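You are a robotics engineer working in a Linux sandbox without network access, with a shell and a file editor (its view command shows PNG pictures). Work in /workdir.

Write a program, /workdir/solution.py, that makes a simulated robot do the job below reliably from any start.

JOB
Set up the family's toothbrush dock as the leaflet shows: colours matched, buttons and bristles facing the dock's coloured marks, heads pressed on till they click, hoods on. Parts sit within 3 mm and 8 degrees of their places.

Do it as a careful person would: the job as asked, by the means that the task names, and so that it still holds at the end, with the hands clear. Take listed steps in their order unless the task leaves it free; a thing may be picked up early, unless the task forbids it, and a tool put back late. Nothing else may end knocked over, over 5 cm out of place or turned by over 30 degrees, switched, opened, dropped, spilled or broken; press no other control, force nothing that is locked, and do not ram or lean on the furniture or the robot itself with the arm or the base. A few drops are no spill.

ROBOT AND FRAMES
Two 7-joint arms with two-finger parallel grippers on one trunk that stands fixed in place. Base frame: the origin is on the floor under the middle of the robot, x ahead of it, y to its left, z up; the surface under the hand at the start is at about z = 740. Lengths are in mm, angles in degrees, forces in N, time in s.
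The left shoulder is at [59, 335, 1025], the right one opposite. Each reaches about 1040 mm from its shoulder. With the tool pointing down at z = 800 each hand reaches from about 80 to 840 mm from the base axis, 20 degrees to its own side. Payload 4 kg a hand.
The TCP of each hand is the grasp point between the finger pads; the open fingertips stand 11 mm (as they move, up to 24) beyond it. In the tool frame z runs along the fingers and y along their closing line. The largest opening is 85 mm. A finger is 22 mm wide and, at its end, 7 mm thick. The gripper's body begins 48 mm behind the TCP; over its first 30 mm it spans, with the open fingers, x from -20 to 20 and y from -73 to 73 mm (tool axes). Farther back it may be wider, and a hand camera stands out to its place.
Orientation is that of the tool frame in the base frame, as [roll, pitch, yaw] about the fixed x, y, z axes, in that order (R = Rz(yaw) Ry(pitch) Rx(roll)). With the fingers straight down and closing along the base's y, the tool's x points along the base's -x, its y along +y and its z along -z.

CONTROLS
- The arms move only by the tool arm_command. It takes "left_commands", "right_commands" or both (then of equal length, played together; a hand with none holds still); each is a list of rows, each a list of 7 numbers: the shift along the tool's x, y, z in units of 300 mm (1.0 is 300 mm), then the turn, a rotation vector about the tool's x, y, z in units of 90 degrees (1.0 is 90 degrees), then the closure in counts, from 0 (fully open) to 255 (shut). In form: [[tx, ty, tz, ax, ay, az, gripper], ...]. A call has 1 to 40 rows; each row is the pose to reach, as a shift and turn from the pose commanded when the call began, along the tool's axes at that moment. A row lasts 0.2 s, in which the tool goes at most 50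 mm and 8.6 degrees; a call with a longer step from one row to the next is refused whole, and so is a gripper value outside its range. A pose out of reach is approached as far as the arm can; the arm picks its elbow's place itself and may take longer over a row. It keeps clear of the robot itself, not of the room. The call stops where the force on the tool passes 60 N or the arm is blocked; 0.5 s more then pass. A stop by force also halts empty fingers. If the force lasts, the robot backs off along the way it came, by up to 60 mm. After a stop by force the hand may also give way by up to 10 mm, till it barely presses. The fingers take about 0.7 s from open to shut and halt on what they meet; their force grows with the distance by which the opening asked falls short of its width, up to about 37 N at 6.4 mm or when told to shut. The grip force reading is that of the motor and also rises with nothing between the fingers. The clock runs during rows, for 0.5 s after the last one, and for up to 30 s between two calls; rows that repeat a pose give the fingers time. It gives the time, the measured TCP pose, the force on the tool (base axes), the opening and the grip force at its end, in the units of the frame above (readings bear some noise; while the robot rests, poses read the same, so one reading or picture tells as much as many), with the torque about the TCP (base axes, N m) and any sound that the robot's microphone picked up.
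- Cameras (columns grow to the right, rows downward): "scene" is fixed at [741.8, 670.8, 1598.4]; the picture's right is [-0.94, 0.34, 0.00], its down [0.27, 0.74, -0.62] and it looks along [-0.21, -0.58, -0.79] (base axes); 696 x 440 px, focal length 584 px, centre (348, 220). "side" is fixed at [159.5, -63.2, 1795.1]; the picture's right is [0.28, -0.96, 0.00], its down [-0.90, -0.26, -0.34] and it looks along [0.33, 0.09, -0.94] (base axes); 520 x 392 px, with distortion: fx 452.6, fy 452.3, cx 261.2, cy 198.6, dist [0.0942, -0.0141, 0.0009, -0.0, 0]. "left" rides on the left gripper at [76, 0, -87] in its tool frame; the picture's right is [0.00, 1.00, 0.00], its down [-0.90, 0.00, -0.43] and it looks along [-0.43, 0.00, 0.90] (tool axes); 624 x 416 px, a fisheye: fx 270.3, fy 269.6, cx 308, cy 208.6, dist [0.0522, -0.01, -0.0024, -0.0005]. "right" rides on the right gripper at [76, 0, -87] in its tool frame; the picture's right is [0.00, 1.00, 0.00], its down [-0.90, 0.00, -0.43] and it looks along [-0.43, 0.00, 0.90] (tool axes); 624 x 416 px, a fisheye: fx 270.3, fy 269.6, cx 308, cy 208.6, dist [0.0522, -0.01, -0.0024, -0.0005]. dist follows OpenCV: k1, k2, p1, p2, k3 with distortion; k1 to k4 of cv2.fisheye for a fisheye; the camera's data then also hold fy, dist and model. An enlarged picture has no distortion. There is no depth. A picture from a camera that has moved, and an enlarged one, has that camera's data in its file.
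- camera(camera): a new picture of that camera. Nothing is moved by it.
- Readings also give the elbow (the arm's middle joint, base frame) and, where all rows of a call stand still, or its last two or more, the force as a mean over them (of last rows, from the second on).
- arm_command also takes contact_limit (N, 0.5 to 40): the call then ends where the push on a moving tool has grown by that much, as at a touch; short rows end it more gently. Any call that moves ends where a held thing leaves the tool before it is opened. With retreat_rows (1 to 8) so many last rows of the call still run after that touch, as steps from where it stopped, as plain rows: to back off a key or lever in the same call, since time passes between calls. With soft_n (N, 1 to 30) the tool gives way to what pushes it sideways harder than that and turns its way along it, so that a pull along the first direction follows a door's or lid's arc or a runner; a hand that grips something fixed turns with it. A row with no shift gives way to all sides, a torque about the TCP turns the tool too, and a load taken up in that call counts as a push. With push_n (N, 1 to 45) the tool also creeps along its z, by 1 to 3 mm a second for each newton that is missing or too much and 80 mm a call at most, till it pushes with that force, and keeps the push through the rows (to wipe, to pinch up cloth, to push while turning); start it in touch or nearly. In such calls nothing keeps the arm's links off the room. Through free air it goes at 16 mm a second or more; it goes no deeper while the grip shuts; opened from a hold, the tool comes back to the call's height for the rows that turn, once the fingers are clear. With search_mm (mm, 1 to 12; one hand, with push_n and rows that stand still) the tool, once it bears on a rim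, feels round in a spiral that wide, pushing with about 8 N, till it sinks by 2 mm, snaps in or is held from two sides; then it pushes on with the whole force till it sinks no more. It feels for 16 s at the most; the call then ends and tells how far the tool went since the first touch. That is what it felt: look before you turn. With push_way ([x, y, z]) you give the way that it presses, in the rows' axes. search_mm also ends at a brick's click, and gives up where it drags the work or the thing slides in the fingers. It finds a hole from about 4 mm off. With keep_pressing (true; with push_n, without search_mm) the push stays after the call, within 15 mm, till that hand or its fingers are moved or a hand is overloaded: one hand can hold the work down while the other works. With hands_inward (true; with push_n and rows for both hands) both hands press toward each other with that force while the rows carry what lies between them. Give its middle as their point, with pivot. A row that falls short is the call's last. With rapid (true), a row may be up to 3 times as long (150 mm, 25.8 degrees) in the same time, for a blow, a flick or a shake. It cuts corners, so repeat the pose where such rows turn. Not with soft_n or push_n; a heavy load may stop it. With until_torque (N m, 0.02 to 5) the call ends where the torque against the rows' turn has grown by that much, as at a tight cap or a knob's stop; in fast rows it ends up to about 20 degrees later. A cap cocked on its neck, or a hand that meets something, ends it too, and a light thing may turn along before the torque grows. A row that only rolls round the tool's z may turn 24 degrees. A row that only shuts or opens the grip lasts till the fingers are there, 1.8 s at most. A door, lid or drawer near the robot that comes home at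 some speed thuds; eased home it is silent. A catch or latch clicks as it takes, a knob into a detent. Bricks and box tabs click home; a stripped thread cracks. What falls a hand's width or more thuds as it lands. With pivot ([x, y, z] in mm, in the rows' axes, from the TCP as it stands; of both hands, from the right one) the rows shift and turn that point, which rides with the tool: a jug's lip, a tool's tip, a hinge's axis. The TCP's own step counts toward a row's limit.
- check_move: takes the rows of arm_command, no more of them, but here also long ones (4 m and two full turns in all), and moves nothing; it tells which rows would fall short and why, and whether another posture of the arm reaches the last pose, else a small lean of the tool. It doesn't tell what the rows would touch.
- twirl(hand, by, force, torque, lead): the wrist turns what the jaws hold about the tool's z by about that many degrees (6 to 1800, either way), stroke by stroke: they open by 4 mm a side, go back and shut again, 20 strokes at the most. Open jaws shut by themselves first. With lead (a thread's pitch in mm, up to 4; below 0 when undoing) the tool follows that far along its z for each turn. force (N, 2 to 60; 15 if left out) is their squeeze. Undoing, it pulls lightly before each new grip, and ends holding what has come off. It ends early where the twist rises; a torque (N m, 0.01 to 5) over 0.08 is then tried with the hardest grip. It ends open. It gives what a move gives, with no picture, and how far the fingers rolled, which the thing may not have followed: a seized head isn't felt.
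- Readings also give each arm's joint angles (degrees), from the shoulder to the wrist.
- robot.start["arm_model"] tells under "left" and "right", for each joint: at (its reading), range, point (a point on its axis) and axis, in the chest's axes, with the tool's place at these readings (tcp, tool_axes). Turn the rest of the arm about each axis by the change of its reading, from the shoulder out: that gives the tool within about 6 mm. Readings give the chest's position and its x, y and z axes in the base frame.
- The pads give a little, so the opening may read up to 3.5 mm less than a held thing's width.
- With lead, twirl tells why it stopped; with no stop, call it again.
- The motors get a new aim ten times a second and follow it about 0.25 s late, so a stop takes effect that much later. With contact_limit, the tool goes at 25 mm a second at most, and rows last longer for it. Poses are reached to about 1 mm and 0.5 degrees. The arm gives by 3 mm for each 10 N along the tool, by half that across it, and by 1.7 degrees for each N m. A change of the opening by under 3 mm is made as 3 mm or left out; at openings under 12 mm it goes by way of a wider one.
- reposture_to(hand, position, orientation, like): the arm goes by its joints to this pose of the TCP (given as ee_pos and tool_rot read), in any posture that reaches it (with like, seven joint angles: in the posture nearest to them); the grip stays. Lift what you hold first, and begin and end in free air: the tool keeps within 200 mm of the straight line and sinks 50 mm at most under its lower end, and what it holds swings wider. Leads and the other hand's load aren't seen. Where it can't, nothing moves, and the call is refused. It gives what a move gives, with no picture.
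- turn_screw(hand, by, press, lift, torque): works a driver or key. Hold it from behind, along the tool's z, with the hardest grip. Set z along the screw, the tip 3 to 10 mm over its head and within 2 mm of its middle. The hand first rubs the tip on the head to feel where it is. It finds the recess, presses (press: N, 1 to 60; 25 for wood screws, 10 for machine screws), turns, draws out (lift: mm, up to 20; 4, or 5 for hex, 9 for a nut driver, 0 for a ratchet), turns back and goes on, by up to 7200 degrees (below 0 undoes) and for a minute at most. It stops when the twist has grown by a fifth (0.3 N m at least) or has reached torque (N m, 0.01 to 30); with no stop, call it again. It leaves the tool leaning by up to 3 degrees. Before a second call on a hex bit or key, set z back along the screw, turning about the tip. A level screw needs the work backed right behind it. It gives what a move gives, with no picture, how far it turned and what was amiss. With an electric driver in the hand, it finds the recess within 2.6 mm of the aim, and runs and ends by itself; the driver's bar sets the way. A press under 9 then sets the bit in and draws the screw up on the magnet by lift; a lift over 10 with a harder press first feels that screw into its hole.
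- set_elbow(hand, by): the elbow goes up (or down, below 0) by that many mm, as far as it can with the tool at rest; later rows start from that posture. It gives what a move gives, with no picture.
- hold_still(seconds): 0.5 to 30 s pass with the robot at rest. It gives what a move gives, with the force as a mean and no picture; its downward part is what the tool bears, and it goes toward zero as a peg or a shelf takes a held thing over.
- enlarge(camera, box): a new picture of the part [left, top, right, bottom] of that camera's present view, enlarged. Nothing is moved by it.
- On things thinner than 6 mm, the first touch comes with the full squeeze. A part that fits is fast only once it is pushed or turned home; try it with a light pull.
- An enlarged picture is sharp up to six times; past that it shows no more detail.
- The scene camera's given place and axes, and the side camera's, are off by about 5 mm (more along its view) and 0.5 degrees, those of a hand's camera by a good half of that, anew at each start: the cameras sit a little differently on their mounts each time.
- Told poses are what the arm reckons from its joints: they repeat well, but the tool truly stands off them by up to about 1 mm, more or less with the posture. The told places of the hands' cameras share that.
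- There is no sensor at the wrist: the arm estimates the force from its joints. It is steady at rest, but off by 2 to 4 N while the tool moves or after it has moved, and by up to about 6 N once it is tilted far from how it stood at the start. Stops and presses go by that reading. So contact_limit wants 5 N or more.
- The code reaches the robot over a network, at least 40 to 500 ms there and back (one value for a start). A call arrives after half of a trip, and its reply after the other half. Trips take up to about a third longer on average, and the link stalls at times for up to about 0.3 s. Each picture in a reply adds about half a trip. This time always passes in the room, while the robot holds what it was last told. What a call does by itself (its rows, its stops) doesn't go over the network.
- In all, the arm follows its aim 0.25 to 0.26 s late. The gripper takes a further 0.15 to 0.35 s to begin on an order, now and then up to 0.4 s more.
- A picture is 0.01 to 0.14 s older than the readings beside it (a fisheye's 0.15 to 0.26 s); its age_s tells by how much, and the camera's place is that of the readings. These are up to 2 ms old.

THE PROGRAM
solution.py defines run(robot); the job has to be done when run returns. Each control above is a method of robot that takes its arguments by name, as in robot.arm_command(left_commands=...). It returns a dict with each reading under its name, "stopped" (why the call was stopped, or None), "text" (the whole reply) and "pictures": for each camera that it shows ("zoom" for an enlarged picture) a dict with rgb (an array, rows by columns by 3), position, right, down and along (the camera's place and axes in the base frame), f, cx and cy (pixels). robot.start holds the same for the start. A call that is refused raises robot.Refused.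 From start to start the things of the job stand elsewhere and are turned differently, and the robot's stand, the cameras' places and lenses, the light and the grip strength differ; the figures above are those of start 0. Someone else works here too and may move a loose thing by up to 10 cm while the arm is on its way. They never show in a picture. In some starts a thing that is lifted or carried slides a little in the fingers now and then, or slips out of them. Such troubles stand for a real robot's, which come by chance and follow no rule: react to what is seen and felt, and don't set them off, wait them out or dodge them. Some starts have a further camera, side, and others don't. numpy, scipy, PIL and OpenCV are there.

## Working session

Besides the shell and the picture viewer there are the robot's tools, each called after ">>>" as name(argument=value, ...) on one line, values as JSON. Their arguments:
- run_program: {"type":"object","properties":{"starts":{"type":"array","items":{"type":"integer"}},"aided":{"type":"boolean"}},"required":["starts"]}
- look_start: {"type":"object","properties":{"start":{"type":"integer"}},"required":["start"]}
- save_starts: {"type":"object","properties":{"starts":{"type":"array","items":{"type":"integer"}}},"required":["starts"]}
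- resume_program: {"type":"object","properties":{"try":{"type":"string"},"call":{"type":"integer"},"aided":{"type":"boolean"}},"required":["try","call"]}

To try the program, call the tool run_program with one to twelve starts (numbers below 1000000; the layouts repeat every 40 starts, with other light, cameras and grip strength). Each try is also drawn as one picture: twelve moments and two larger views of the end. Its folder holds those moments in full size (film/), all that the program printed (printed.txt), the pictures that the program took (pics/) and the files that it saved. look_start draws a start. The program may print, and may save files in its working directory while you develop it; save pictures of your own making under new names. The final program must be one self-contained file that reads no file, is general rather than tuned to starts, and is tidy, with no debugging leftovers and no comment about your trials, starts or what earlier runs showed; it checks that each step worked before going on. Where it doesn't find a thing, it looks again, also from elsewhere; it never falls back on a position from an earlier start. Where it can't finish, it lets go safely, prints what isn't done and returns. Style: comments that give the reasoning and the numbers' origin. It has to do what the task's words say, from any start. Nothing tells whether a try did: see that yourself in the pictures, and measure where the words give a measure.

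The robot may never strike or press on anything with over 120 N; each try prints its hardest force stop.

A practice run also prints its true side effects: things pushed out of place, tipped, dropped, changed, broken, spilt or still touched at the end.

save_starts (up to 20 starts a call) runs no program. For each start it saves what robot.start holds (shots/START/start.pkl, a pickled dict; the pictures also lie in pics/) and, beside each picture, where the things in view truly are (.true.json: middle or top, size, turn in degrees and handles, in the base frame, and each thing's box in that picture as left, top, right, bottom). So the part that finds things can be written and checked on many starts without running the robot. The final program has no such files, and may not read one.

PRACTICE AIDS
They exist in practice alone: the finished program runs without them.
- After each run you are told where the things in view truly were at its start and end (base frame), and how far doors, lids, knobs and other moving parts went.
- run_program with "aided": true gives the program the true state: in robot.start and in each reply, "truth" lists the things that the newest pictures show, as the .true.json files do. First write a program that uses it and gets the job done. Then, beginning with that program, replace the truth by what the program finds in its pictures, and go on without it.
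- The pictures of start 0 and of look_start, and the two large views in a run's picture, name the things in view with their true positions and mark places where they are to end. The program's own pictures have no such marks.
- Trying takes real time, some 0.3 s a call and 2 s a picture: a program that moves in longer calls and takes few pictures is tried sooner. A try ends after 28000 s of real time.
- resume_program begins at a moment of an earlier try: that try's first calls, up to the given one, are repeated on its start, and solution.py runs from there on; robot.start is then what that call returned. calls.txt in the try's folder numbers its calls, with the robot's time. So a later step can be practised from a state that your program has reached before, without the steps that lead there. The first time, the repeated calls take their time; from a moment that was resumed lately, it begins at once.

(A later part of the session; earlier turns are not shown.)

```bash
cd /workdir && sed -n 1,430p dev/src/60_job.py
```

```text
# ---------------------------------------------------------------------------------------------
# Getting about and knowing where things are
# ---------------------------------------------------------------------------------------------

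# (x, y, z, tilt) of the left hand for the survey; together with the right's they cover the table.
SURVEY_POSES = ((450, 390, 1060, 10), (420, 110, 1060, 10), (640, 110, 1090, 28), (640, 390, 1090, 28))
ON_TABLE = (3, 3, 0.6, 0.1, 0.1, 8)  # the spread of a standing thing's pose
FALLEN = (3, 3, 1, 5, 2, 5)  # and of a lying one's, with x along it
IN_SOCKET = (1.2, 1.2, 0.8, 0.6, 0.6, 3)  # and of a brush's in the dock
SEEN = 0.55  # the least support at which a fit counts as having found its thing


class Workplace:
    def __init__(self, robot):
        self.robot = robot
        self.arms = [Arm(robot, "right"), Arm(robot, "left")]
        self.room = Room()
        self.parts = []
        self.dock = self.rack = self.leaflet = None
        self.colours = {}  # socket x: colour

    # ----- moving ------------------------------------------------------------------------------

    @staticmethod
    def bulk(arm):
        """Points all over the hand and its load, in the tool frame."""
        points = hand_points(round(max(arm.opening, arm.asked_opening)))
        return np.vstack([points, apply(arm.held, arm.load.points)]) if arm.load else points

    def route(self, arm, *stops, margin=22, without=()):
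        """A load is carried low, so that it wouldn't fall far."""
        return [T for start, end in zip([arm.aim, *stops], stops) for T in self.room.route(
            arm, start, end, self.bulk(arm), margin, [arm.load, *without], low=bool(arm.load))]

    def park(self, arm):
        if gap(arm.pose, arm.park)[0] > 10:
            arm.go(self.route(arm, arm.park))
            arm.raise_elbow()

    def travel(self, arm, *stops, **options):
        for other in self.arms:
            if other is not arm:
                self.park(other)
        path = self.route(arm, *stops, **options)
        distance, angle = gap(arm.pose, path[-1])
        if (distance > 70 or angle > 15) and not arm.can_follow(path):
            arm.raise_elbow()
            path = self.route(arm, stops[-1], **options)
            if not arm.can_follow(path):
                arm.shunned.append(stops[-1])
                raise Setback(f"the {arm.side} hand can't get there")
        # A load goes at 90 mm a second. Faster than some 150, a handle that came down would topple.
        arm.go(path, step=18 if arm.load else 45)

    def look_from(self, arms, points, cameras, attitudes=None):
        """Brings the camera that can do it best to one of the (price, place) pairs."""
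        for _ in range(4):
            # The arm that is at work already is preferred.
            found = [(cost + (gap(arm.pose, arm.park)[0] < 10), T, arm) for arm in arms
                     for cost, T in itertools.islice(self.room.vantages(arm, points, cameras, attitudes), 1)]
            if not found:
                break
            _, T, arm = min(found, key=lambda entry: entry[0])
            arm.asked_opening = 85
            with contextlib.suppress(Setback):
                self.travel(arm, T)
                return arm
        raise Setback("no place to look from")

    def circle_round(self, place, height):
        """Brings a camera to three sides of a place in turn, and yields its arm each time."""
        for side in 180, 60, -60:
            wish = place + spin([0, 0, side]) @ (110, 0, height)
            cameras = [(np.linalg.norm(step) / 30, wish + step)
                       for step in grid_of((-100, -50, 0, 50), (-60, 0, 60), (0, 50, 100, 150))]
            with contextlib.suppress(Setback):
                yield self.look_from(self.arms, circle(35, place, 4), cameras)

    def blockers(self, T, without):
        return [(body.shape, body.pose) for body in self.room.bodies
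                if body not in without and not body.lost and gap(body.pose, T)[0] < 260]

    # ----- the first look round ----------------------------------------------------------------

    def survey(self):
        views = []
        for arm in self.arms:
            mine, arm.asked_opening = [], 85
            for x, y, z, tilt in SURVEY_POSES:
                with contextlib.suppress(Setback):
                    self.travel(arm, pose((x, y * arm.sign, z), tool_axes(0, tilt)))
                mine.append(arm.look())
            # Most of what lies ahead of the robot is bare table.
            middle = np.array(grid_of(range(380, 700, 10), range(-400, 400, 10), [TABLE_Z]))
            arm.eye.table_tint = np.median(np.vstack([
                tint_of(sample(view.smooth(1), at)[sample(view.open_pixels(), at) > 0.99])
                for view, at in ((view, view.pixels(middle)) for view in mine)]), axis=0)
            views += mine
        return views

    def calibrate(self, arm):
        """Finds how the camera really sits, from the dock seen with the hand turned several ways."""
        middle = apply(self.dock.pose, [(-50, 0, 34), (50, 0, 34)])
        cameras = [(np.linalg.norm(step) / 120, middle.mean(axis=0) + step) for step in
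                   grid_of(range(-300, 101, 50), range(-250, 251, 50), (290, 340))]
        views = []
        for azimuths, tilts in (((-90, -75, -60), (0, 15)), ((-15, 0, 15), (40, 50)),
                                ((60, 75, 90), (0, 15)), ((135, 150, -135, -150), (-10, 0, 10))):
            attitudes = list(itertools.product(arm.sign * np.array(azimuths), tilts))
            with contextlib.suppress(Setback):
                self.look_from([arm], middle, cameras, attitudes)
                views.append(arm.zoom(apply(self.dock.pose, [(-165, 0, 34), (165, 0, 34)]), 15))
        fits = []
        for guess in turned(self.dock.pose, (0, 180)):
            guess = search(DOCK, turned(guess, (-2, 0, 2)), views, 10)
            fits.append((fit(DOCK, guess, views, (5, 5, 0.4, 0.1, 0.1, 3), eye=arm.eye, reach=6), arm.eye.mount))
            arm.eye.mount = np.eye(4)
        result, mount = max(fits, key=lambda entry: entry[0].support)
        if len(views) < 2 or result.support < 0.7:
            raise Setback("the dock isn't where the survey put it")
        arm.eye.mount, self.dock.pose = mount, upright((*result.pose[:2, 3], TABLE_Z), yaw_of(result.pose))
        return views

    def read_marks(self, views):
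        """Gives each socket the colour of the dot before it."""
        tints = []
        for x in SOCKETS_X:
            dot = apply(self.dock.pose, circle(3, (x, -28, 34), 8))
            tints.append(np.median([tint_of(sample(view.smooth(1), at)) - view.eye.table_tint for view in views
                                    for at in view.pixels(dot) if view.covers(at)], axis=0))
        order = min(itertools.permutations(COLOURS),
                    key=lambda names: np.linalg.norm(np.array(tints) - [TINTS[n] for n in names], axis=1).sum())
        self.colours = dict(zip(SOCKETS_X, order))

    def take_stock(self):
        views = self.survey()
        survey = Survey(views)
        found = survey.slab("white", 34, 165, 40), survey.slab("wood", 16, 100, 23), survey.leaflet()
        if any(T is None for T in found):
            raise Setback("the dock, the rack of heads or the leaflet isn't in sight")
        self.dock, self.rack, self.leaflet = map(Body, ("dock", "rack", "leaflet"), (DOCK, RACK, LEAFLET), found)
        self.room.set_table(survey.table())
        self.list_parts(survey)
        self.read_marks([view for arm in self.arms[::-1] for view in self.calibrate(arm)])
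        # Now that the cameras are known, the same pictures tell more exactly where things are.
        self.list_parts(Survey(views))
        self.shift(self.rack, search(RACK, turned(self.rack.pose, (-2, 0, 2)), views, 8))
        for part in self.parts:
            if not part.lost and part.kind is not HEADS:
                guesses = turned(part.pose, np.arange(0, 90, 15) if part.kind is HOODS else [0])
                part.pose = search(part.shape, guesses, views, 18 if part.kind is HANDLES else 6)

    def list_parts(self, survey):
        free = self.room.table & ~footprint(self.dock.pose, 168, 43) & ~footprint(self.rack.pose, 103, 26)
        free &= ~footprint(self.leaflet.pose @ pose((0, 100, 0)), 216, 105)
        self.parts = [Part(HEADS, None, self.rack.pose @ pose((x, 0, 16))) for x in PEGS_X]

        def add(kind, colours, places):
            for colour, T in itertools.zip_longest(colours, places):
                self.parts.append(Part(kind, colour, upright((550, 0, TABLE_Z)) if T is None else T))
                self.parts[-1].lost = T is None
                free[near(self.parts[-1].pose, 20)] &= T is None

        for kind in HANDLES, RINGS:
            for names in ("teal",), ("yellow",), ("red", "pink"):
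                found = survey.posts(names[0], len(names), free) if kind is HANDLES \
                    else survey.spots(names[0], 6, 9, len(names), free)
                add(kind, names, sorted(found, key=lambda T: survey.lightness(T, 40 if kind is HANDLES else 6)))
        add(HOODS, [None] * 4, survey.spots("purple", 16, 11, 4, free))
        add(BEAKERS, [None], survey.cups(1, free))
        self.room.bodies = [self.dock, self.leaflet, self.rack, *self.parts]

    def shift(self, holder, T):
        """Gives the dock or the rack a new pose, and takes along what stands on it."""
        for part in self.parts:
            if not part.lost and holder.bears(part) and all(arm.load is not part for arm in self.arms):
                part.pose = T @ inverse(holder.pose) @ part.pose
        holder.pose, holder.lost = T, False

    # ----- a close look ------------------------------------------------------------------------

    @staticmethod
    def fit_at_rest(part, guess, views, blockers):
        stand_in = copy.copy(part)
        stand_in.pose = guess
        if stand_in.lying:
            return fit(part.shape, guess, views, FALLEN, blockers, frame=upright(stand_in.middle, stand_in.heading))
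        return fit(part.shape, guess, views, ON_TABLE, blockers)

    def measure(self, part, views, reach):
        """Fits a loose part to the views and stores its pose. Returns how far it was off."""
        kind, blockers = part.kind, self.blockers(part.pose, [part, self.rack])
        turns = [0]
        if reach > 5 and part.lying:
            turns = np.arange(-12, 13, 3)
        elif reach > 5 and kind.faces:
            turns = np.arange(0, 180, 10) if kind is HOODS else (-20, -10, 0, 10, 20, 160, 170, 180, 190, 200)
        guesses = [search(part.shape, turned(part.pose, turns, part.middle), views[-1:], reach, blockers)]
        if reach > 5 and kind is HOODS and not part.lying:
            guesses = turned(guesses[0], (0, 90))  # its sides differ by 3 mm only
        result = likeliest(self.fit_at_rest(part, guess, views, blockers) for guess in guesses)
        if result.support < SEEN:
            part.lose(part.pose)
            raise Setback(f"the {part} isn't where it was")
        was = part.pose
        part.pose = upright(result.pose[:3, 3], yaw_of(result.pose if kind.faces else was)) \
            if part.standing else result.pose
        # Which end of a hood is open shows surely only when it stands on one of them.
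        if reach > 5 and kind is HOODS and not part.lying \
                and looks_hollow(views[-1], upright(part.middle, part.heading)) == part.standing:
            part.pose = turned(part.pose, [180], part.middle, part.pose[:3, 0])[0]
        return gap(part.pose, was)

    def look_aslant(self, points, side):
        """Brings a camera to look down at the points at about 45 degrees, from that bearing if it can."""
        cameras = [((turn / 30) ** 2 + abs(out - 150) / 60, points[-1] + spin([0, 0, side + turn]) @ (out, 0, up))
                   for turn, out, up in grid_of((-50, -25, 0, 25, 50), (110, 150, 190), (150, 200))]
        return self.look_from(self.arms, points, cameras)

    def read_button(self, handle):
        """Looks at the handle from one side after another till its panel is seen face on."""
        side = yaw_of(handle.pose) - 90 if handle.yaw_known else 180.0
        aimed = handle.yaw_known
        for _ in range(7):
            view = self.look_aslant(on_axis(handle.pose, 40, 169), side).zoom(on_axis(handle.pose, 0, 169), 25)
            self.measure(handle, [view], 16)
            blockers = self.blockers(handle.pose, [handle])
            turn = panel_yaw(handle.colour, handle.pose, view, blockers)
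            if turn is None:
                side, aimed = side + 110, False
                continue
            result = fit(handle.shape + PANEL, turned(handle.pose, [turn])[0], [view], ON_TABLE, blockers)
            handle.pose = upright(result.pose[:3, 3], yaw_of(result.pose))
            side = yaw_of(handle.pose) - 90
            # Seen askew, an error of 1 mm in the handle's distance makes one of 3 degrees in its yaw.
            if abs(wrap(bearing_of(view.pose[:3, 3] - handle.pose[:3, 3]) - side)) < (58 if aimed else 25):
                handle.yaw_known = True
                return
            aimed = True
        raise Setback(f"the button of the {handle} wasn't seen")

    # ----- finding what has been moved or has fallen -------------------------------------------

    def review(self, views):
        """Notes as lost all that the wide views should show and don't."""
        for body in self.dock, self.rack, *self.parts:
            if body.lost or body.paint not in TINTS or getattr(body, "socket", None) is not None:
                continue
            points = apply(body.pose, body.points[::len(body.points) // 150 + 1])
            blockers = self.blockers(body.pose, [body]) + [(LEAFLET, self.leaflet.pose)]
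            shares = [view.paint_at(body.paint, points, blockers) for view in views]
            shares = [share for share in shares if share is not None]
            if shares and max(shares) < 0.25:
                if isinstance(body, Part):
                    body.lose(body.pose)
                body.lost = True

    def find(self, body):
        """Looks round where the thing was last seen, and failing that over the whole table."""
        for everywhere in False, True:
            views = self.survey() if everywhere else [
                arm.look() for arm in self.circle_round(np.array([*body.pose[:2, 3], TABLE_Z]), 300)]
            if not views:
                continue
            if not isinstance(body, Part):
                if self.find_holder(body, views):
                    return
                continue
            self.review(views)
            if self.rack.lost or self.dock.lost:
                return
            # The dock is as white as a head, and the beaker has no paint to go by.
            holders = {HEADS: [self.rack], BEAKERS: []}.get(body.kind, [self.dock, self.rack])
            known = [(other.shape, other.pose) for other in self.room.bodies if not other.lost and other not in holders]
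            lumps = []
            for odds, place in self.suspects(body, [view.screened(known) for view in views], holders):
                reach = body.kind.height / 2
                close = [arm.zoom(circle(reach, place, 8), 35) for arm in self.circle_round(place, 220)]
                if self.identify(body, place, close):
                    return
                if odds > 0.4 and body.paint in TINTS and len(close) > 1:
                    lumps.append(carve([view.screened(known) for view in close], body.paint, place, reach + 25))
            # Its paint is there but its outline doesn't fit, so it leans on something.
            for lump in lumps:
                if len(lump) > 40:
                    return self.fetch(body, lump)
        raise Setback(f"the {body} is nowhere to be seen")

    def find_holder(self, holder, views):
        half_x, half_y, height = holder.corners.max(axis=0)
        found = Survey(views).slab(holder.paint, height, half_x, half_y)
        if found is None:
            return False
        found = upright(found[:3, 3], yaw_of(holder.pose) + wrap(yaw_of(found) - yaw_of(holder.pose), 180))
        found = search(holder.shape, turned(found, (-2, 0, 2)), views, 8)
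        found = fit(holder.shape, found, views, ON_TABLE, reach=4).pose
        self.shift(holder, upright((*found[:2, 3], TABLE_Z), yaw_of(found)))
        return True

    def suspects(self, part, views, holders):
        """Where the views show something like the part, on the table or the holders, as (odds, place)."""
        floor = np.full(GRID.shape[:2], TABLE_Z)
        for holder in holders:
            half_x, half_y, height = holder.corners.max(axis=0)
            floor[footprint(holder.pose, half_x, half_y)] += height
        survey = Survey(views, floor)
        length, width = part.kind.patch
        free = ndimage.binary_erosion(self.room.table, iterations=6)  # the table's edge is known to 15 mm
        for x, colour in self.colours.items():  # the dock's marks have the parts' paints
            if colour == part.paint or {colour, part.paint} == {"pink", "red"}:
                free &= ~footprint(self.dock.pose @ pose((x, -33, 0)), 17, 14)
        found = [(min(area / (0.4 * width ** 2), (1.5 * length * width / area) ** 2, 1), middle)
                 for middle, area in survey.patches(part.paint, min(width / 2, 10), free)]
        if part.kind is BEAKERS:
            found += [(1, T[:2, 3]) for T in survey.cups(2, free)]
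        # Most things come to rest within a hand's width or two of where they fell.
        found = [(size * np.exp(-np.linalg.norm(middle - part.pose[:2, 3]) / 400),
                  np.array([*middle, floor[cells_of(middle)]])) for size, middle in found if size > 0.25]
        return sorted(found, key=lambda entry: -entry[0])[:4]

    def identify(self, part, place, views):
        """Tries the part at that place in each way that it can rest. Returns whether one fits the views."""
        kind, blockers, results = part.kind, self.blockers(upright(place), [part]), []
        for down in (0, 0, -1), *kind.rests:
            axes = Rotation.align_vectors([-UP], [down])[0].as_matrix()
            stand_in = copy.copy(part)
            stand_in.pose = part.rested(axes, place)
            turns = np.arange(0, 360, 10) if stand_in.lying or kind.faces else [0]
            reach = 16 + kind.height / 8
            stand_in.pose = search(part.shape, turned(stand_in.pose, turns, stand_in.middle), views, reach, blockers)
            for guess in turned(stand_in.pose, (0, 180) if len(turns) > 1 else [0], stand_in.middle):
                guesses = turned(guess, np.arange(-6, 7, 2) if len(turns) > 1 else [0], stand_in.middle)
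                results.append(self.fit_at_rest(part, search(part.shape, guesses, views, 6, blockers), views, blockers))
        ground = self.room.ground(0, [body for body in self.room.bodies if body.lost], floor=0)
        for result in sorted(results, key=lambda result: -result.evidence):
            # Straight edges of other things can feign an outline, so the paint has to be there too.
            shares = [view.paint_at(part.paint, apply(result.pose, part.points), blockers)
                      for view in views] if part.paint in TINTS else [1]
            if result.support > SEEN and np.mean([share for share in shares if share is not None] or 0) > 0.4 \
                    and np.mean(clearances(ground, result.pose, part.points) < -3) < 0.1:
                part.pose, part.lost = result.pose, False
                return True
        return False

    def fetch(self, part, points):
        """Pinches a part that can't be taken the usual way, wherever it allows, and lays it in the open."""
        without = [part] + [body for body in self.room.bodies if body.lost]
        middle, cost = points.mean(axis=0), self.room.pose_costs(without)
        if part.lost:
            axes = Rotation.align_vectors([np.linalg.svd(points - middle, full_matrices=False)[2][0]], [UP])[0]
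            part.pose = pose(middle, axes.as_matrix()) @ pose(-part.kind.height / 2 * UP)
        spots = self.room.free_spots(part, [middle[:2], (500, middle[1])]) + self.room.free_spots(part)
        for _, arm, T, width in self.room.pinches(self.arms, points, without)[:15]:
            ends = [shifted(T, (spot - middle) * (1, 1, 0)) for spot in spots if np.hypot(*(spot - middle)[:2]) > 25]
            end = min(ends, key=lambda E, arm=arm, T=T: cost(arm, E, 85, 40) + gap(E, T)[0] / 150, default=T)
            if arm.can_follow(self.room.route(arm, arm.aim, T, hand_points(85), without=without)[::2] + [T, end]):
                break
        else:
            raise Setback(f"the {part} is out of the fingers' reach")
        arm.asked_opening = width + 9
        self.travel(arm, shifted(T, 45 * UP), margin=8, without=without)
        arm.feel([T], step=5)
        arm.grip(0)
        if not 2 < arm.opening < width + 4:
            arm.shunned.append(T)
            arm.grip(width + 9)
            arm.move([shifted(T, 45 * UP)], step=10)
            part.lose(part.pose)
            raise Setback(f"the fingers didn't close well on the {part}")
        arm.load, arm.held, part.gripped_at = part, inverse(arm.pose) @ part.pose, arm.opening
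        self.travel(arm, shifted(end, 20 * UP), margin=9, without=without)
        self.lower(arm, without)
        part.lose(part.pose)

    def lower(self, arm, without):
        """Goes down till the load or the fingers are on the table, and lets go."""
        room = -lift(self.room.ground(0, without, floor=1.5), arm.aim, hand_points(round(arm.opening)))
        arm.feel([shifted(arm.aim, -room * UP)])
        self.let_go(arm, arm.pose @ arm.held)

    def let_go(self, arm, T):
        part, arm.load = arm.load, None
        part.pose, part.lost = T, False
        arm.grip(part.gripped_at + 10)
        rise = lift(self.room.ground(6), arm.aim, hand_points(round(arm.opening / 2)))
        arm.move([shifted(arm.aim, np.clip(rise, 25, 70) * UP)], step=12)


# ---------------------------------------------------------------------------------------------
# The job
# ---------------------------------------------------------------------------------------------

# Where to aim, in the hand's level axes, at one try after another. The camera is least sure of the
# way that the hand points, so that is varied first.
AIMS = ((0, 0), (0, 0), (1.2, 0), (-1.2, 0), (0, 1.2), (0, -1.2))
CLICK_FORCE = 46.0  # N; push fits take up to 45, and the arm stops by itself at 60


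class Job(Workplace):
    def __init__(self, robot):
        super().__init__(robot)
        self.setbacks = collections.Counter()  # by their wording, and by (kind, socket)
        self.turns = collections.Counter()  # by part; each one loosens the limit by a degree
        self.looked_over = False  # the last look at everything has begun

    # ----- taking ------------------------------------------------------------------------------

    def peek(self, arm, T, points, side):
        """A pose near T, turned like it, in which the fingers and their load don't hide the points."""
        screens = [(finger_shape(max(arm.opening, arm.asked_opening)) + HAND_BODY[:1], np.eye(4))]
        if arm.load:
            screens.append((arm.load.shape, arm.held))
        ground, frame, found = self.room.ground(10, [arm.load]), spin([0, 0, attitude(T)[0]]), []
        for back, aside, up in grid_of(range(-15, 91, 15), (0, 20), (0, 20)):
            P = shifted(T, frame @ (-back, side * aside, up))
            P = shifted(P, max(lift(ground, P, self.bulk(arm)), 0) * UP)
            local = apply(inverse(P), points)
            hidden = np.any([piece.entry(apply(inverse(S), CAMERA[:3, 3]), apply(inverse(S), local), 2.5) < 1
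                             for shape, S in screens for piece in solids(shape)], axis=0)
            price = 10 * hidden.mean() + gap(P, T)[0] / 60 + 0.3 * arm.strain(P) - abs(side) * aside / 30
            found.append((price, P))
        return min(found, key=lambda entry: entry[0])[1]

    def take(self, plan):
        """Picks the part up. Returns False, with nothing touched, if it stands other than planned."""
        arm, part = plan.arm, plan.part
        shown = part.points[np.abs(part.points[:, 2] - part.grip_point(plan.face)[2]) < 53]
        arm.asked_opening = plan.opening
        self.travel(arm, self.peek(arm, shifted(plan.tool, 45 * UP), apply(part.pose, shown), 0))
        views = [arm.zoom(apply(part.pose, shown), 16)]
```

```bash
cd /workdir && sed -n 431,860p dev/src/60_job.py
```

```text
        shift, turn = self.measure(part, views, 14)
        if part.kind is HANDLES and shift > 3:
            part.yaw_known = False
        if shift > 5 or turn > 7 or (part.standing and not part.yaw_known):
            return False
        for _ in range(3):
            self.reach_for(plan)
            self.measure(part, views + [arm.zoom(apply(part.pose, shown), 8)], 4)
            if gap(arm.pose, plan.tool)[0] < 1.6:
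                break
        self.close_on(plan)
        loose = apply(part.pose, part.corners)[:, 2].min() < TABLE_Z + 4
        arm.move([shifted(arm.aim, (14 if loose else part.kind.entry + 5) * UP)], step=8, rest=0)
        arm.check_load()
        return True

    def over(self, plan):
        """The pose over the grip in which the fingers are clear of the part."""
        rise = lift(self.room.ground(4), plan.tool, hand_points(round(plan.face[2] / 2)))
        return shifted(plan.tool, max(rise, 25) * UP)

    def reach_for(self, plan):
        arm = plan.arm
        if gap(arm.pose, plan.tool)[0] > 12:
            self.travel(arm, self.over(plan), margin=4)
        if arm.feel([plan.tool], step=5)["stopped"] and gap(arm.pose, plan.tool)[0] > 2.5:
            self.give_up_grip(plan, "met something on their way to")

    def close_on(self, plan):
        arm, part, width = plan.arm, plan.part, plan.face[2]
        held, point = inverse(arm.pose) @ part.pose, part.grip_point(plan.face)
        arm.grip(width - part.kind.squeeze)
        if abs(arm.opening - width) > 2.2:
            self.give_up_grip(plan, "didn't close well on")
        # Closing draws the part to the middle and squares its faces to the pads.
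        axes = (inverse(plan.tool) @ part.pose if part.kind.faces else held)[:3, :3]
        arm.held = pose(apply(held, point) * (1, 0, 1), axes) @ pose(-point)
        arm.load, part.gripped_at = part, arm.opening

    def give_up_grip(self, plan, trouble):
        plan.arm.shunned.append(plan.tool)
        plan.arm.grip(plan.opening)
        plan.arm.move([self.over(plan)], step=10)
        raise Setback(f"the fingers {trouble} the {plan.part}")

    def measure_load(self, arm):
        """Where the load sits in the fingers now. It may have slid or swung between the pads."""
        part = arm.load
        view = arm.zoom(apply(arm.pose @ arm.held, part.points), 10)
        tool = view.told @ inverse(CAMERA)
        guess = tool @ arm.held
        frame = pose(apply(tool, (0, 0, fingertip_z(arm.opening) - 8)), tool_axes(attitude(tool)[0], 0))
        firm = fit(part.shape, guess, [view], (1, 0.8, 0.3, 0.4, 0.7, 1), frame=frame)
        # The fingers leave a short part only two edges to show, too few to tell a swing from a
        # slide. Its weight can only have drawn it straight down, though.
        if part.kind.height < 50:
            start = search(part.shape, [shifted(guess, -5 * UP)], [view], 6, plane=UP[None])
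            slid = fit(part.shape, guess, [view], (0.6, 0.8, 6, 0.4, 0.7, 1), start=start, frame=frame)
        else:
            swings = turned(shifted(guess, -5 * UP), np.arange(-15, 16, 2.5), frame[:3, 3], tool[:3, 1])
            start = search(part.shape, swings, [view], 7, plane=frame[:3, [0, 2]].T)
            slid = fit(part.shape, guess, [view], (2, 1, 6, 1, 6, 2), start=start, frame=frame)
        result = slid if slid.support > SEEN and slid.evidence > 1.25 * firm.evidence else firm
        arm.held = inverse(tool) @ result.pose

    # ----- placing -----------------------------------------------------------------------------

    def stack(self, x):
        """The parts in place at that socket, from the bottom up."""
        return [part for kind in STEPS for part in self.parts if part.kind is kind and part.socket == x]

    @staticmethod
    def as_one(stack):
        """The shape of a whole stack, and its pose."""
        base = upright(stack[0].pose[:3, 3], yaw_of(stack[-1].pose))
        return [piece for part in stack for piece in moved(part.shape, inverse(base) @ part.pose)], base

    def seat_of(self, kind, x):
        return self.dock.pose @ pose(np.add(kind.seat, (x, 0, 0)))

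    def carry_to_dock(self, arm, T):
        """Comes in square to the dock, and so not over the beaker or the other brushes."""
        side = np.sign(apply(inverse(self.dock.pose), arm.pose[:3, 3])[1])
        before = shifted(T, side * 115 * self.dock.pose[:3, 1])
        detour = np.linalg.norm((arm.pose - T)[:2, 3]) > 130 and arm.strain(before) < 6
        self.travel(arm, *([before] if detour else []), T)

    def measure_socket(self, arm, x, goal):
        """Looks at the dock round an empty socket. Returns `goal` as moved by what is seen."""
        part = arm.load
        self.carry_to_dock(arm, shifted(goal, (part.kind.entry + 27) * UP) @ inverse(arm.held))
        view = arm.zoom(apply(self.dock.pose, (x, 0, 34)), 85)
        blockers = self.blockers(goal, [part, self.dock]) + [(part.shape, arm.pose @ arm.held)]
        guess = search(DOCK, [self.dock.pose], [view], 8, blockers)
        result = fit(DOCK, guess, [view], (3, 3, 0.6, 0.1, 0.1, 1), blockers, frame=guess @ pose((x, 0, 34)))
        if result.support < SEEN:
            self.dock.lost = True
            raise Setback("the dock isn't where it was")
        was = self.dock.pose
        self.shift(self.dock, upright(result.pose[:3, 3], yaw_of(result.pose)))
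        return shifted(self.dock.pose @ inverse(was) @ goal,
                       apply(result.pose, (x, 0, 34)) - apply(self.dock.pose, (x, 0, 34)))

    def measure_stack(self, arm, x, goal):
        """Looks from two sides at what takes the load. Returns `goal` as moved by what is seen."""
        part, stack = arm.load, self.stack(x)
        above = shifted(goal, (part.kind.entry + 12) * UP) @ inverse(arm.held)
        shape, base = self.as_one(stack)
        points = np.vstack([apply(below.pose, below.points) for below in stack])
        points = points[points[:, 2] > points[:, 2].max() - 45]
        views = []
        for side in 1, -1:
            T = self.peek(arm, above, points, side)
            if views:
                self.travel(arm, T, margin=9)
            else:
                self.carry_to_dock(arm, T)
            views.append(arm.zoom(points, 10).screened([(part.shape, arm.pose @ arm.held)]))
        blockers = self.blockers(base, [part, *stack])
        result = fit(shape, search(shape, [base], views, 7, blockers), views, IN_SOCKET, blockers)
        if result.support < 0.45:
            self.dock.lost = True
            for below in stack:
                below.checked = False
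            raise Setback(f"the brush for the {part} isn't where it was")
        mouth = on_axis(result.pose @ inverse(base) @ goal, part.kind.entry)[0]
        twist = wrap(yaw_of(result.pose) - yaw_of(self.dock.pose)) if part.kind is HOODS else 0  # it follows the head
        return upright(mouth - part.kind.entry * UP, yaw_of(goal) + twist)

    def put(self, arm, x, goal):
        """Sets the load into its seat at socket x and lets go."""
        part, kind = arm.load, arm.load.kind
        for aim in AIMS:
            seat = (self.measure_stack if self.stack(x) else self.measure_socket)(arm, x, goal)
            self.measure_load(arm)
            tool = seat @ inverse(arm.held)
            tool = shifted(tool, spin([0, 0, attitude(tool)[0]])[:, :2] @ aim)
            above = shifted(tool, (kind.entry + 6) * UP)
            self.travel(arm, shifted(above, 8 * UP), margin=4)
            arm.go([above])
            # A head starts to grip its shaft 10 mm short of its seat; from there on it is pressed.
            clicked = arm.feel([above, shifted(tool, (11 if kind is HEADS else -1.5) * UP)]).get("heard")
            arm.check_load()
            if arm.pose[2, 3] - tool[2, 3] < kind.binds or not self.comes_off(arm, x):
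                break
            arm.go([shifted(arm.aim, max(above[2, 3] + 5 - arm.aim[2, 3], 0) * UP)])
        else:
            for below in self.stack(x):
                below.checked = False
            raise Setback(f"the {part} won't go on")
        part.needs_press = kind is HEADS and not (clicked or arm.press(CLICK_FORCE))
        self.let_go(arm, seat)
        part.socket, part.checked = x, False

    def comes_off(self, arm, x):
        """Backs off after a miss. If the brush comes along, the load was on it after all."""
        rise = 17 * UP  # less than a socket's depth
        arm.go([shifted(arm.aim, rise)], step=8)
        if not self.stack(x):
            return True
        shape, base = self.as_one(self.stack(x))
        view = arm.zoom(on_axis(base, 100, 170), 25)
        blockers = self.blockers(base, [arm.load, *self.stack(x)]) + [(arm.load.shape, arm.pose @ arm.held)]
        stayed, came = (fit(shape, search(shape, [T], [view], 3, blockers), [view], IN_SOCKET, blockers)
                        for T in (base, shifted(base, rise)))
        if likeliest([stayed, came]) is stayed or came.support < SEEN:
            return True
        arm.feel([shifted(arm.aim, -rise)])
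        return False

    def set_down(self, arm, goal):
        """Sets the load down on the table."""
        part = arm.load
        self.travel(arm, shifted(goal, 30 * UP) @ inverse(arm.held))
        self.measure_load(arm)
        tool = goal @ inverse(arm.held)
        tool = shifted(tool, max(lift(self.room.ground(0, [part]), tool, hand_points(round(arm.opening))), 0) * UP)
        arm.go([shifted(tool, 10 * UP)])
        arm.feel([shifted(tool, -2 * UP)], step=2)
        arm.check_load()
        self.let_go(arm, part.rested(goal[:3, :3], np.array([*on_axis(goal, part.kind.height / 2)[0, :2], TABLE_Z])))

    def free_hand(self, arm):
        """Sets a load down nearby, the way up that it is nearest to."""
        part, lean = arm.load, wrap(attitude(arm.pose)[1] - upright_tilt(arm.held))
        pick = Plan(0, arm, part, (0, 0, arm.opening), 0, arm.opening, arm.held, None)
        spots = self.room.free_spots(part, [arm.pose[:2, 3]]) + self.room.free_spots(part)
        plans = self.room.layings([pick], spots, [90 * round(lean / 90)])
        if not plans:
            raise Setback(f"no place to set the {part} down")
        self.set_down(arm, min(plans, key=lambda plan: plan.cost + np.dot(
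            gap(plan.goal @ inverse(arm.held), arm.pose), (0.01, 0.02))).goal)

    # ----- making sure -------------------------------------------------------------------------

    def see_on_seat(self, part):
        """Measures a part that has been let go. Returns how far it stands proud, or None if it isn't there."""
        kind, stack = part.kind, self.stack(part.socket)
        below = stack[:stack.index(part)]
        points = on_axis(part.pose, -25 * bool(below), kind.height)
        front = yaw_of(self.dock.pose) - 90
        for side in sorted((front - 25, front + 25, front + 155, front - 155), key=lambda side: abs(wrap(side - 180))):
            try:
                view = self.look_aslant(points, side).zoom(points, 30)
            except Setback:
                continue
            seat = self.seat_of(kind, part.socket)
            if below:  # it goes by the brush, which has some play in its socket
                shape, base = self.as_one(below)
                blockers = self.blockers(base, below)
                seen = fit(shape, search(shape, [base], [view], 4, blockers), [view], IN_SOCKET, blockers)
                seat = pose(apply(seen.pose @ inverse(base), seat[:3, 3]), seat[:3, :3])
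            blockers, play = self.blockers(seat, [part]), 0.3 if below else 2
            turns = turned(seat, np.arange(-48, 49, 6) if kind.faces else [0])
            guesses = (search(part.shape, turns, [view], 2 * play, blockers),
                       search(part.shape, [shifted(seat, 10 * UP)], [view], 12, blockers, plane=UP[None]))
            home, proud = (fit(part.shape, T, [view], (play, play, 1, 1, 1, 4), blockers) for T in guesses)
            result = proud if proud.evidence > 1.15 * home.evidence else home
            if result.support > SEEN:
                part.pose = upright(result.pose[:3, 3], yaw_of(result.pose if kind.faces else part.pose))
                return result.pose[2, 3] - seat[2, 3]
        return None

    def check(self, part):
        """Looks whether a part that has been let go sits right, and sees to it if it doesn't."""
        x, kind, stack = part.socket, part.kind, self.stack(part.socket)
        proud = self.see_on_seat(part)
        if proud is None:
            was = self.dock.pose
            self.find(self.dock)
            if gap(was, self.dock.pose)[0] > 3:
                return
            for other in stack:
                other.checked = False
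            for other in stack[stack.index(part):]:
                other.lose(other.pose)
            raise Setback(f"the {part} isn't in its place any more")
        # The limits are those of the task less the error in measuring. A part that is all the way
        # down is centred by its seat.
        if kind is HANDLES:
            try:
                self.read_button(part)
            finally:  # it has just been seen there, so one poor picture doesn't make it lost
                part.lost, part.socket = False, x
        off = inverse(self.seat_of(kind, x)) @ part.pose
        if proud > 2.5 or np.hypot(*off[:2, 3]) > 5 or part.needs_press:
            if kind in (HEADS, HOODS):  # drawing these off could pull the whole brush out
                self.press_on_top(part)
            elif stack[-1] is part:
                part.socket = None
            raise Setback(f"the {part} didn't sit right")
        twist = wrap(yaw_of(off), kind.period) if kind.period else 0
        brush = [other for other in stack if other.kind in (HANDLES, HEADS)]
        if part in brush:  # once clicked together they turn as one, so they share their error
            twist = np.mean([wrap(yaw_of(other.pose) - yaw_of(self.dock.pose)) for other in brush])
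        if abs(twist) > (6 if self.looked_over else kind.twist) + self.turns[part]:
            self.turns[part] += 1
            self.turn_in_place(part, -twist)
        else:
            part.checked = True

    def turn_in_place(self, part, angle):
        """Grips a part that sits in its seat and turns it about the brush's axis."""
        stack = self.stack(part.socket)
        pivot, cost = on_axis(stack[0].pose, 160)[0], self.room.pose_costs(stack[:stack.index(part) + 1])
        plan = self.feasible(self.room.plans(self.room.picks(self.arms, part, cost),
                                             turned(part.pose, [angle], pivot)[0], 360, cost))
        if not plan:
            raise Setback(f"the {part} is out of the fingers' reach")
        plan.arm.asked_opening = plan.opening
        self.travel(plan.arm, shifted(self.over(plan), 15 * UP))
        self.reach_for(plan)
        self.close_on(plan)
        plan.arm.feel(turned(plan.arm.aim, (angle / 2, angle), pivot))
        for other in stack if part.kind is not HOODS else ():
            other.pose = turned(other.pose, [angle], pivot)[0]
        self.let_go(plan.arm, plan.goal)

    def press_on_top(self, part):
        """Pushes a head or a hood home with the shut fingertips, whose seam crosses its width."""
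        top, cost = on_axis(part.pose, part.kind.height)[0], self.room.pose_costs(self.stack(part.socket))
        ways = []
        for arm, turn, tilt in itertools.product(self.arms, (90, 270), (-10, 0, 10, 20)):
            axes = tool_axes(yaw_of(part.pose) + turn, tilt)
            T = pose(top - fingertip_z(0) * axes[:, 2], axes)
            ways.append((cost(arm, T, 0, 30) + (tilt / 12) ** 2, arm, T))
        _, arm, T = min(ways, key=lambda way: way[0])
        arm.asked_opening = 0
        self.travel(arm, shifted(T, 14 * UP), margin=6)
        if not arm.feel([shifted(T, -4 * UP)]).get("heard"):
            arm.press(CLICK_FORCE + 4 if part.kind is HEADS else 10)
        arm.move([shifted(arm.aim, 30 * UP)], step=12)
        part.needs_press, part.pose = False, self.seat_of(part.kind, part.socket)

    # ----- the steps ---------------------------------------------------------------------------

    def feasible(self, plans):
        """The first of the plans that the arm itself finds in reach all along."""
        refused = []
        for plan in plans:
            arm, part, tool = plan.arm, plan.part, plan.tool
            end = plan.goal @ inverse(plan.held)
            if len(refused) == 12:
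                break
            if any(arm is other and gap(tool, T)[1] + gap(end, E)[1] < 35 and gap(end, E)[0] < 60
                   for other, T, E in refused):
                continue
            hand = hand_points(round(plan.opening))
            loaded = np.vstack([hand, apply(plan.held, part.points)])
            with contextlib.suppress(Setback):
                if arm.can_follow(self.room.route(arm, arm.aim, tool, hand)[::2] + [tool]
                                  + self.room.route(arm, tool, end, loaded, without=[part], low=True)):
                    return plan
            refused.append((arm, tool, end))
        return None

    def shunt(self, parts, onward):
        """Moves one of the parts to where it stands free, or at least a step nearer to that."""
        for part in parts:
            choices = [self.room.relays(self.arms, part, [0], onward)] if part.standing \
                else self.room.rightings(self.arms, part)
            plan = next(filter(None, map(self.feasible, choices)), None)
            if plan:
                if self.take(plan):
                    self.set_down(plan.arm, plan.goal)
                return
        part = min(parts, key=lambda part: self.setbacks[part])
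        self.setbacks[part] += 1
        self.fetch(part, apply(part.pose, part.points))

    def fill(self, kind, x):
        """One go at getting a part of this kind into its place at socket x."""
        colour = self.colours[x] if kind in (HANDLES, RINGS) else None
        parts = [part for part in self.parts if part.kind is kind and part.colour == colour and part.socket is None]
        if parts[0].standing and not parts[0].yaw_known:
            self.read_button(parts[0])
        goal, stack = self.seat_of(kind, x), self.stack(x)
        picks = cheapest_first(pick for part in parts if part.standing for pick in self.room.picks(self.arms, part))
        onward = functools.partial(self.room.plans, goal=goal, period=kind.period,
                                   cost=self.room.pose_costs(stack + (parts if len(parts) == 1 else [])))
        plan = self.feasible([plan for plan in onward(picks) if plan.cost < 9])
        if not plan:
            return self.shunt(parts, onward)
        try:
            if self.take(plan):
                self.put(plan.arm, x, plan.goal)
        finally:
            part = plan.part
            if part.lost and np.linalg.norm((part.pose - goal)[:2, 3]) < 10:  # it may have dropped into place
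                part.lost, part.pose, part.socket, part.checked = False, plan.goal, x, False

    def undone(self):
        """The (kind, socket) pairs that are still to be filled, in the leaflet's order."""
        # The far end first: a hand that leans in from the robot's side then passes over less.
        sockets = sorted(SOCKETS_X, key=lambda x: -min(
            np.linalg.norm(self.seat_of(HANDLES, x)[:2, 3] - arm.shoulder[:2]) for arm in self.arms))
        return [(kind, x) for kind in STEPS for x in ([WELL_X] if kind is BEAKERS else sockets)
                if not any(part.kind is kind for part in self.stack(x))]

    def advance(self):
        """Does what is most pressing. Returns False when nothing is left to do."""
        lost = [body for body in self.room.bodies if body.lost]
        unchecked = [part for x in (WELL_X, *SOCKETS_X) for part in self.stack(x) if not part.checked]
        if not self.colours:
            self.take_stock()
        elif any(arm.load for arm in self.arms):
            self.free_hand(next(arm for arm in self.arms if arm.load))
        elif unchecked and not self.dock.lost:
            self.check(unchecked[0])
        elif lost:
            self.find(min(lost, key=lambda body: (isinstance(body, Part), -body.corners[:, 2].max())))
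        elif self.undone():
            # Within a step, a socket that gives trouble waits till the others have made room.
            step = [task for task in self.undone() if task[0] is self.undone()[0][0]]
            kind, x = min(step, key=lambda task: self.setbacks[task])
            try:
                self.fill(kind, x)
            except Setback:
                self.setbacks[kind, x] += 1
                raise
        elif not self.looked_over:
            self.looked_over = True
            for x in WELL_X, *SOCKETS_X:
                self.stack(x)[0].checked = self.stack(x)[-1].checked = False
        else:
            return False
        return True

    def work(self):
        for _ in range(200):  # some 50 goes do it when all is well
            try:
                if not self.advance():
                    break
            except (Setback, self.robot.Refused) as trouble:
                print(f"Setback: {trouble}.")
                self.setbacks[str(trouble)] += 1
                if self.setbacks[str(trouble)] > 5:
                    break

    def withdraw(self):
        """Sets down whatever is still held and takes the hands clear."""
        for arm in sorted(self.arms, key=lambda arm: arm.load is None):
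            for _ in range(3):
                with contextlib.suppress(Setback, self.robot.Refused):
                    if arm.load:
                        self.free_hand(arm)
                    self.park(arm)

    def report(self):
        if not self.colours:
            print("Not done: nothing has been set up.")
            return
        missing = [f"{self.colours.get(x, 'dock')}'s {kind.name}" for kind, x in self.undone()]
        doubtful = [str(part) for part in self.parts if part.socket is not None and not part.checked]
        if missing:
            print("Not done: " + ", ".join(missing) + ".")
        if doubtful:
            print("Placed, but not seen to sit right: " + ", ".join(doubtful) + ".")
        if not missing and not doubtful:
            print("The dock is set up.")


def run(robot):
    job = Job(robot)
    job.work()
    job.withdraw()
    job.report()
```

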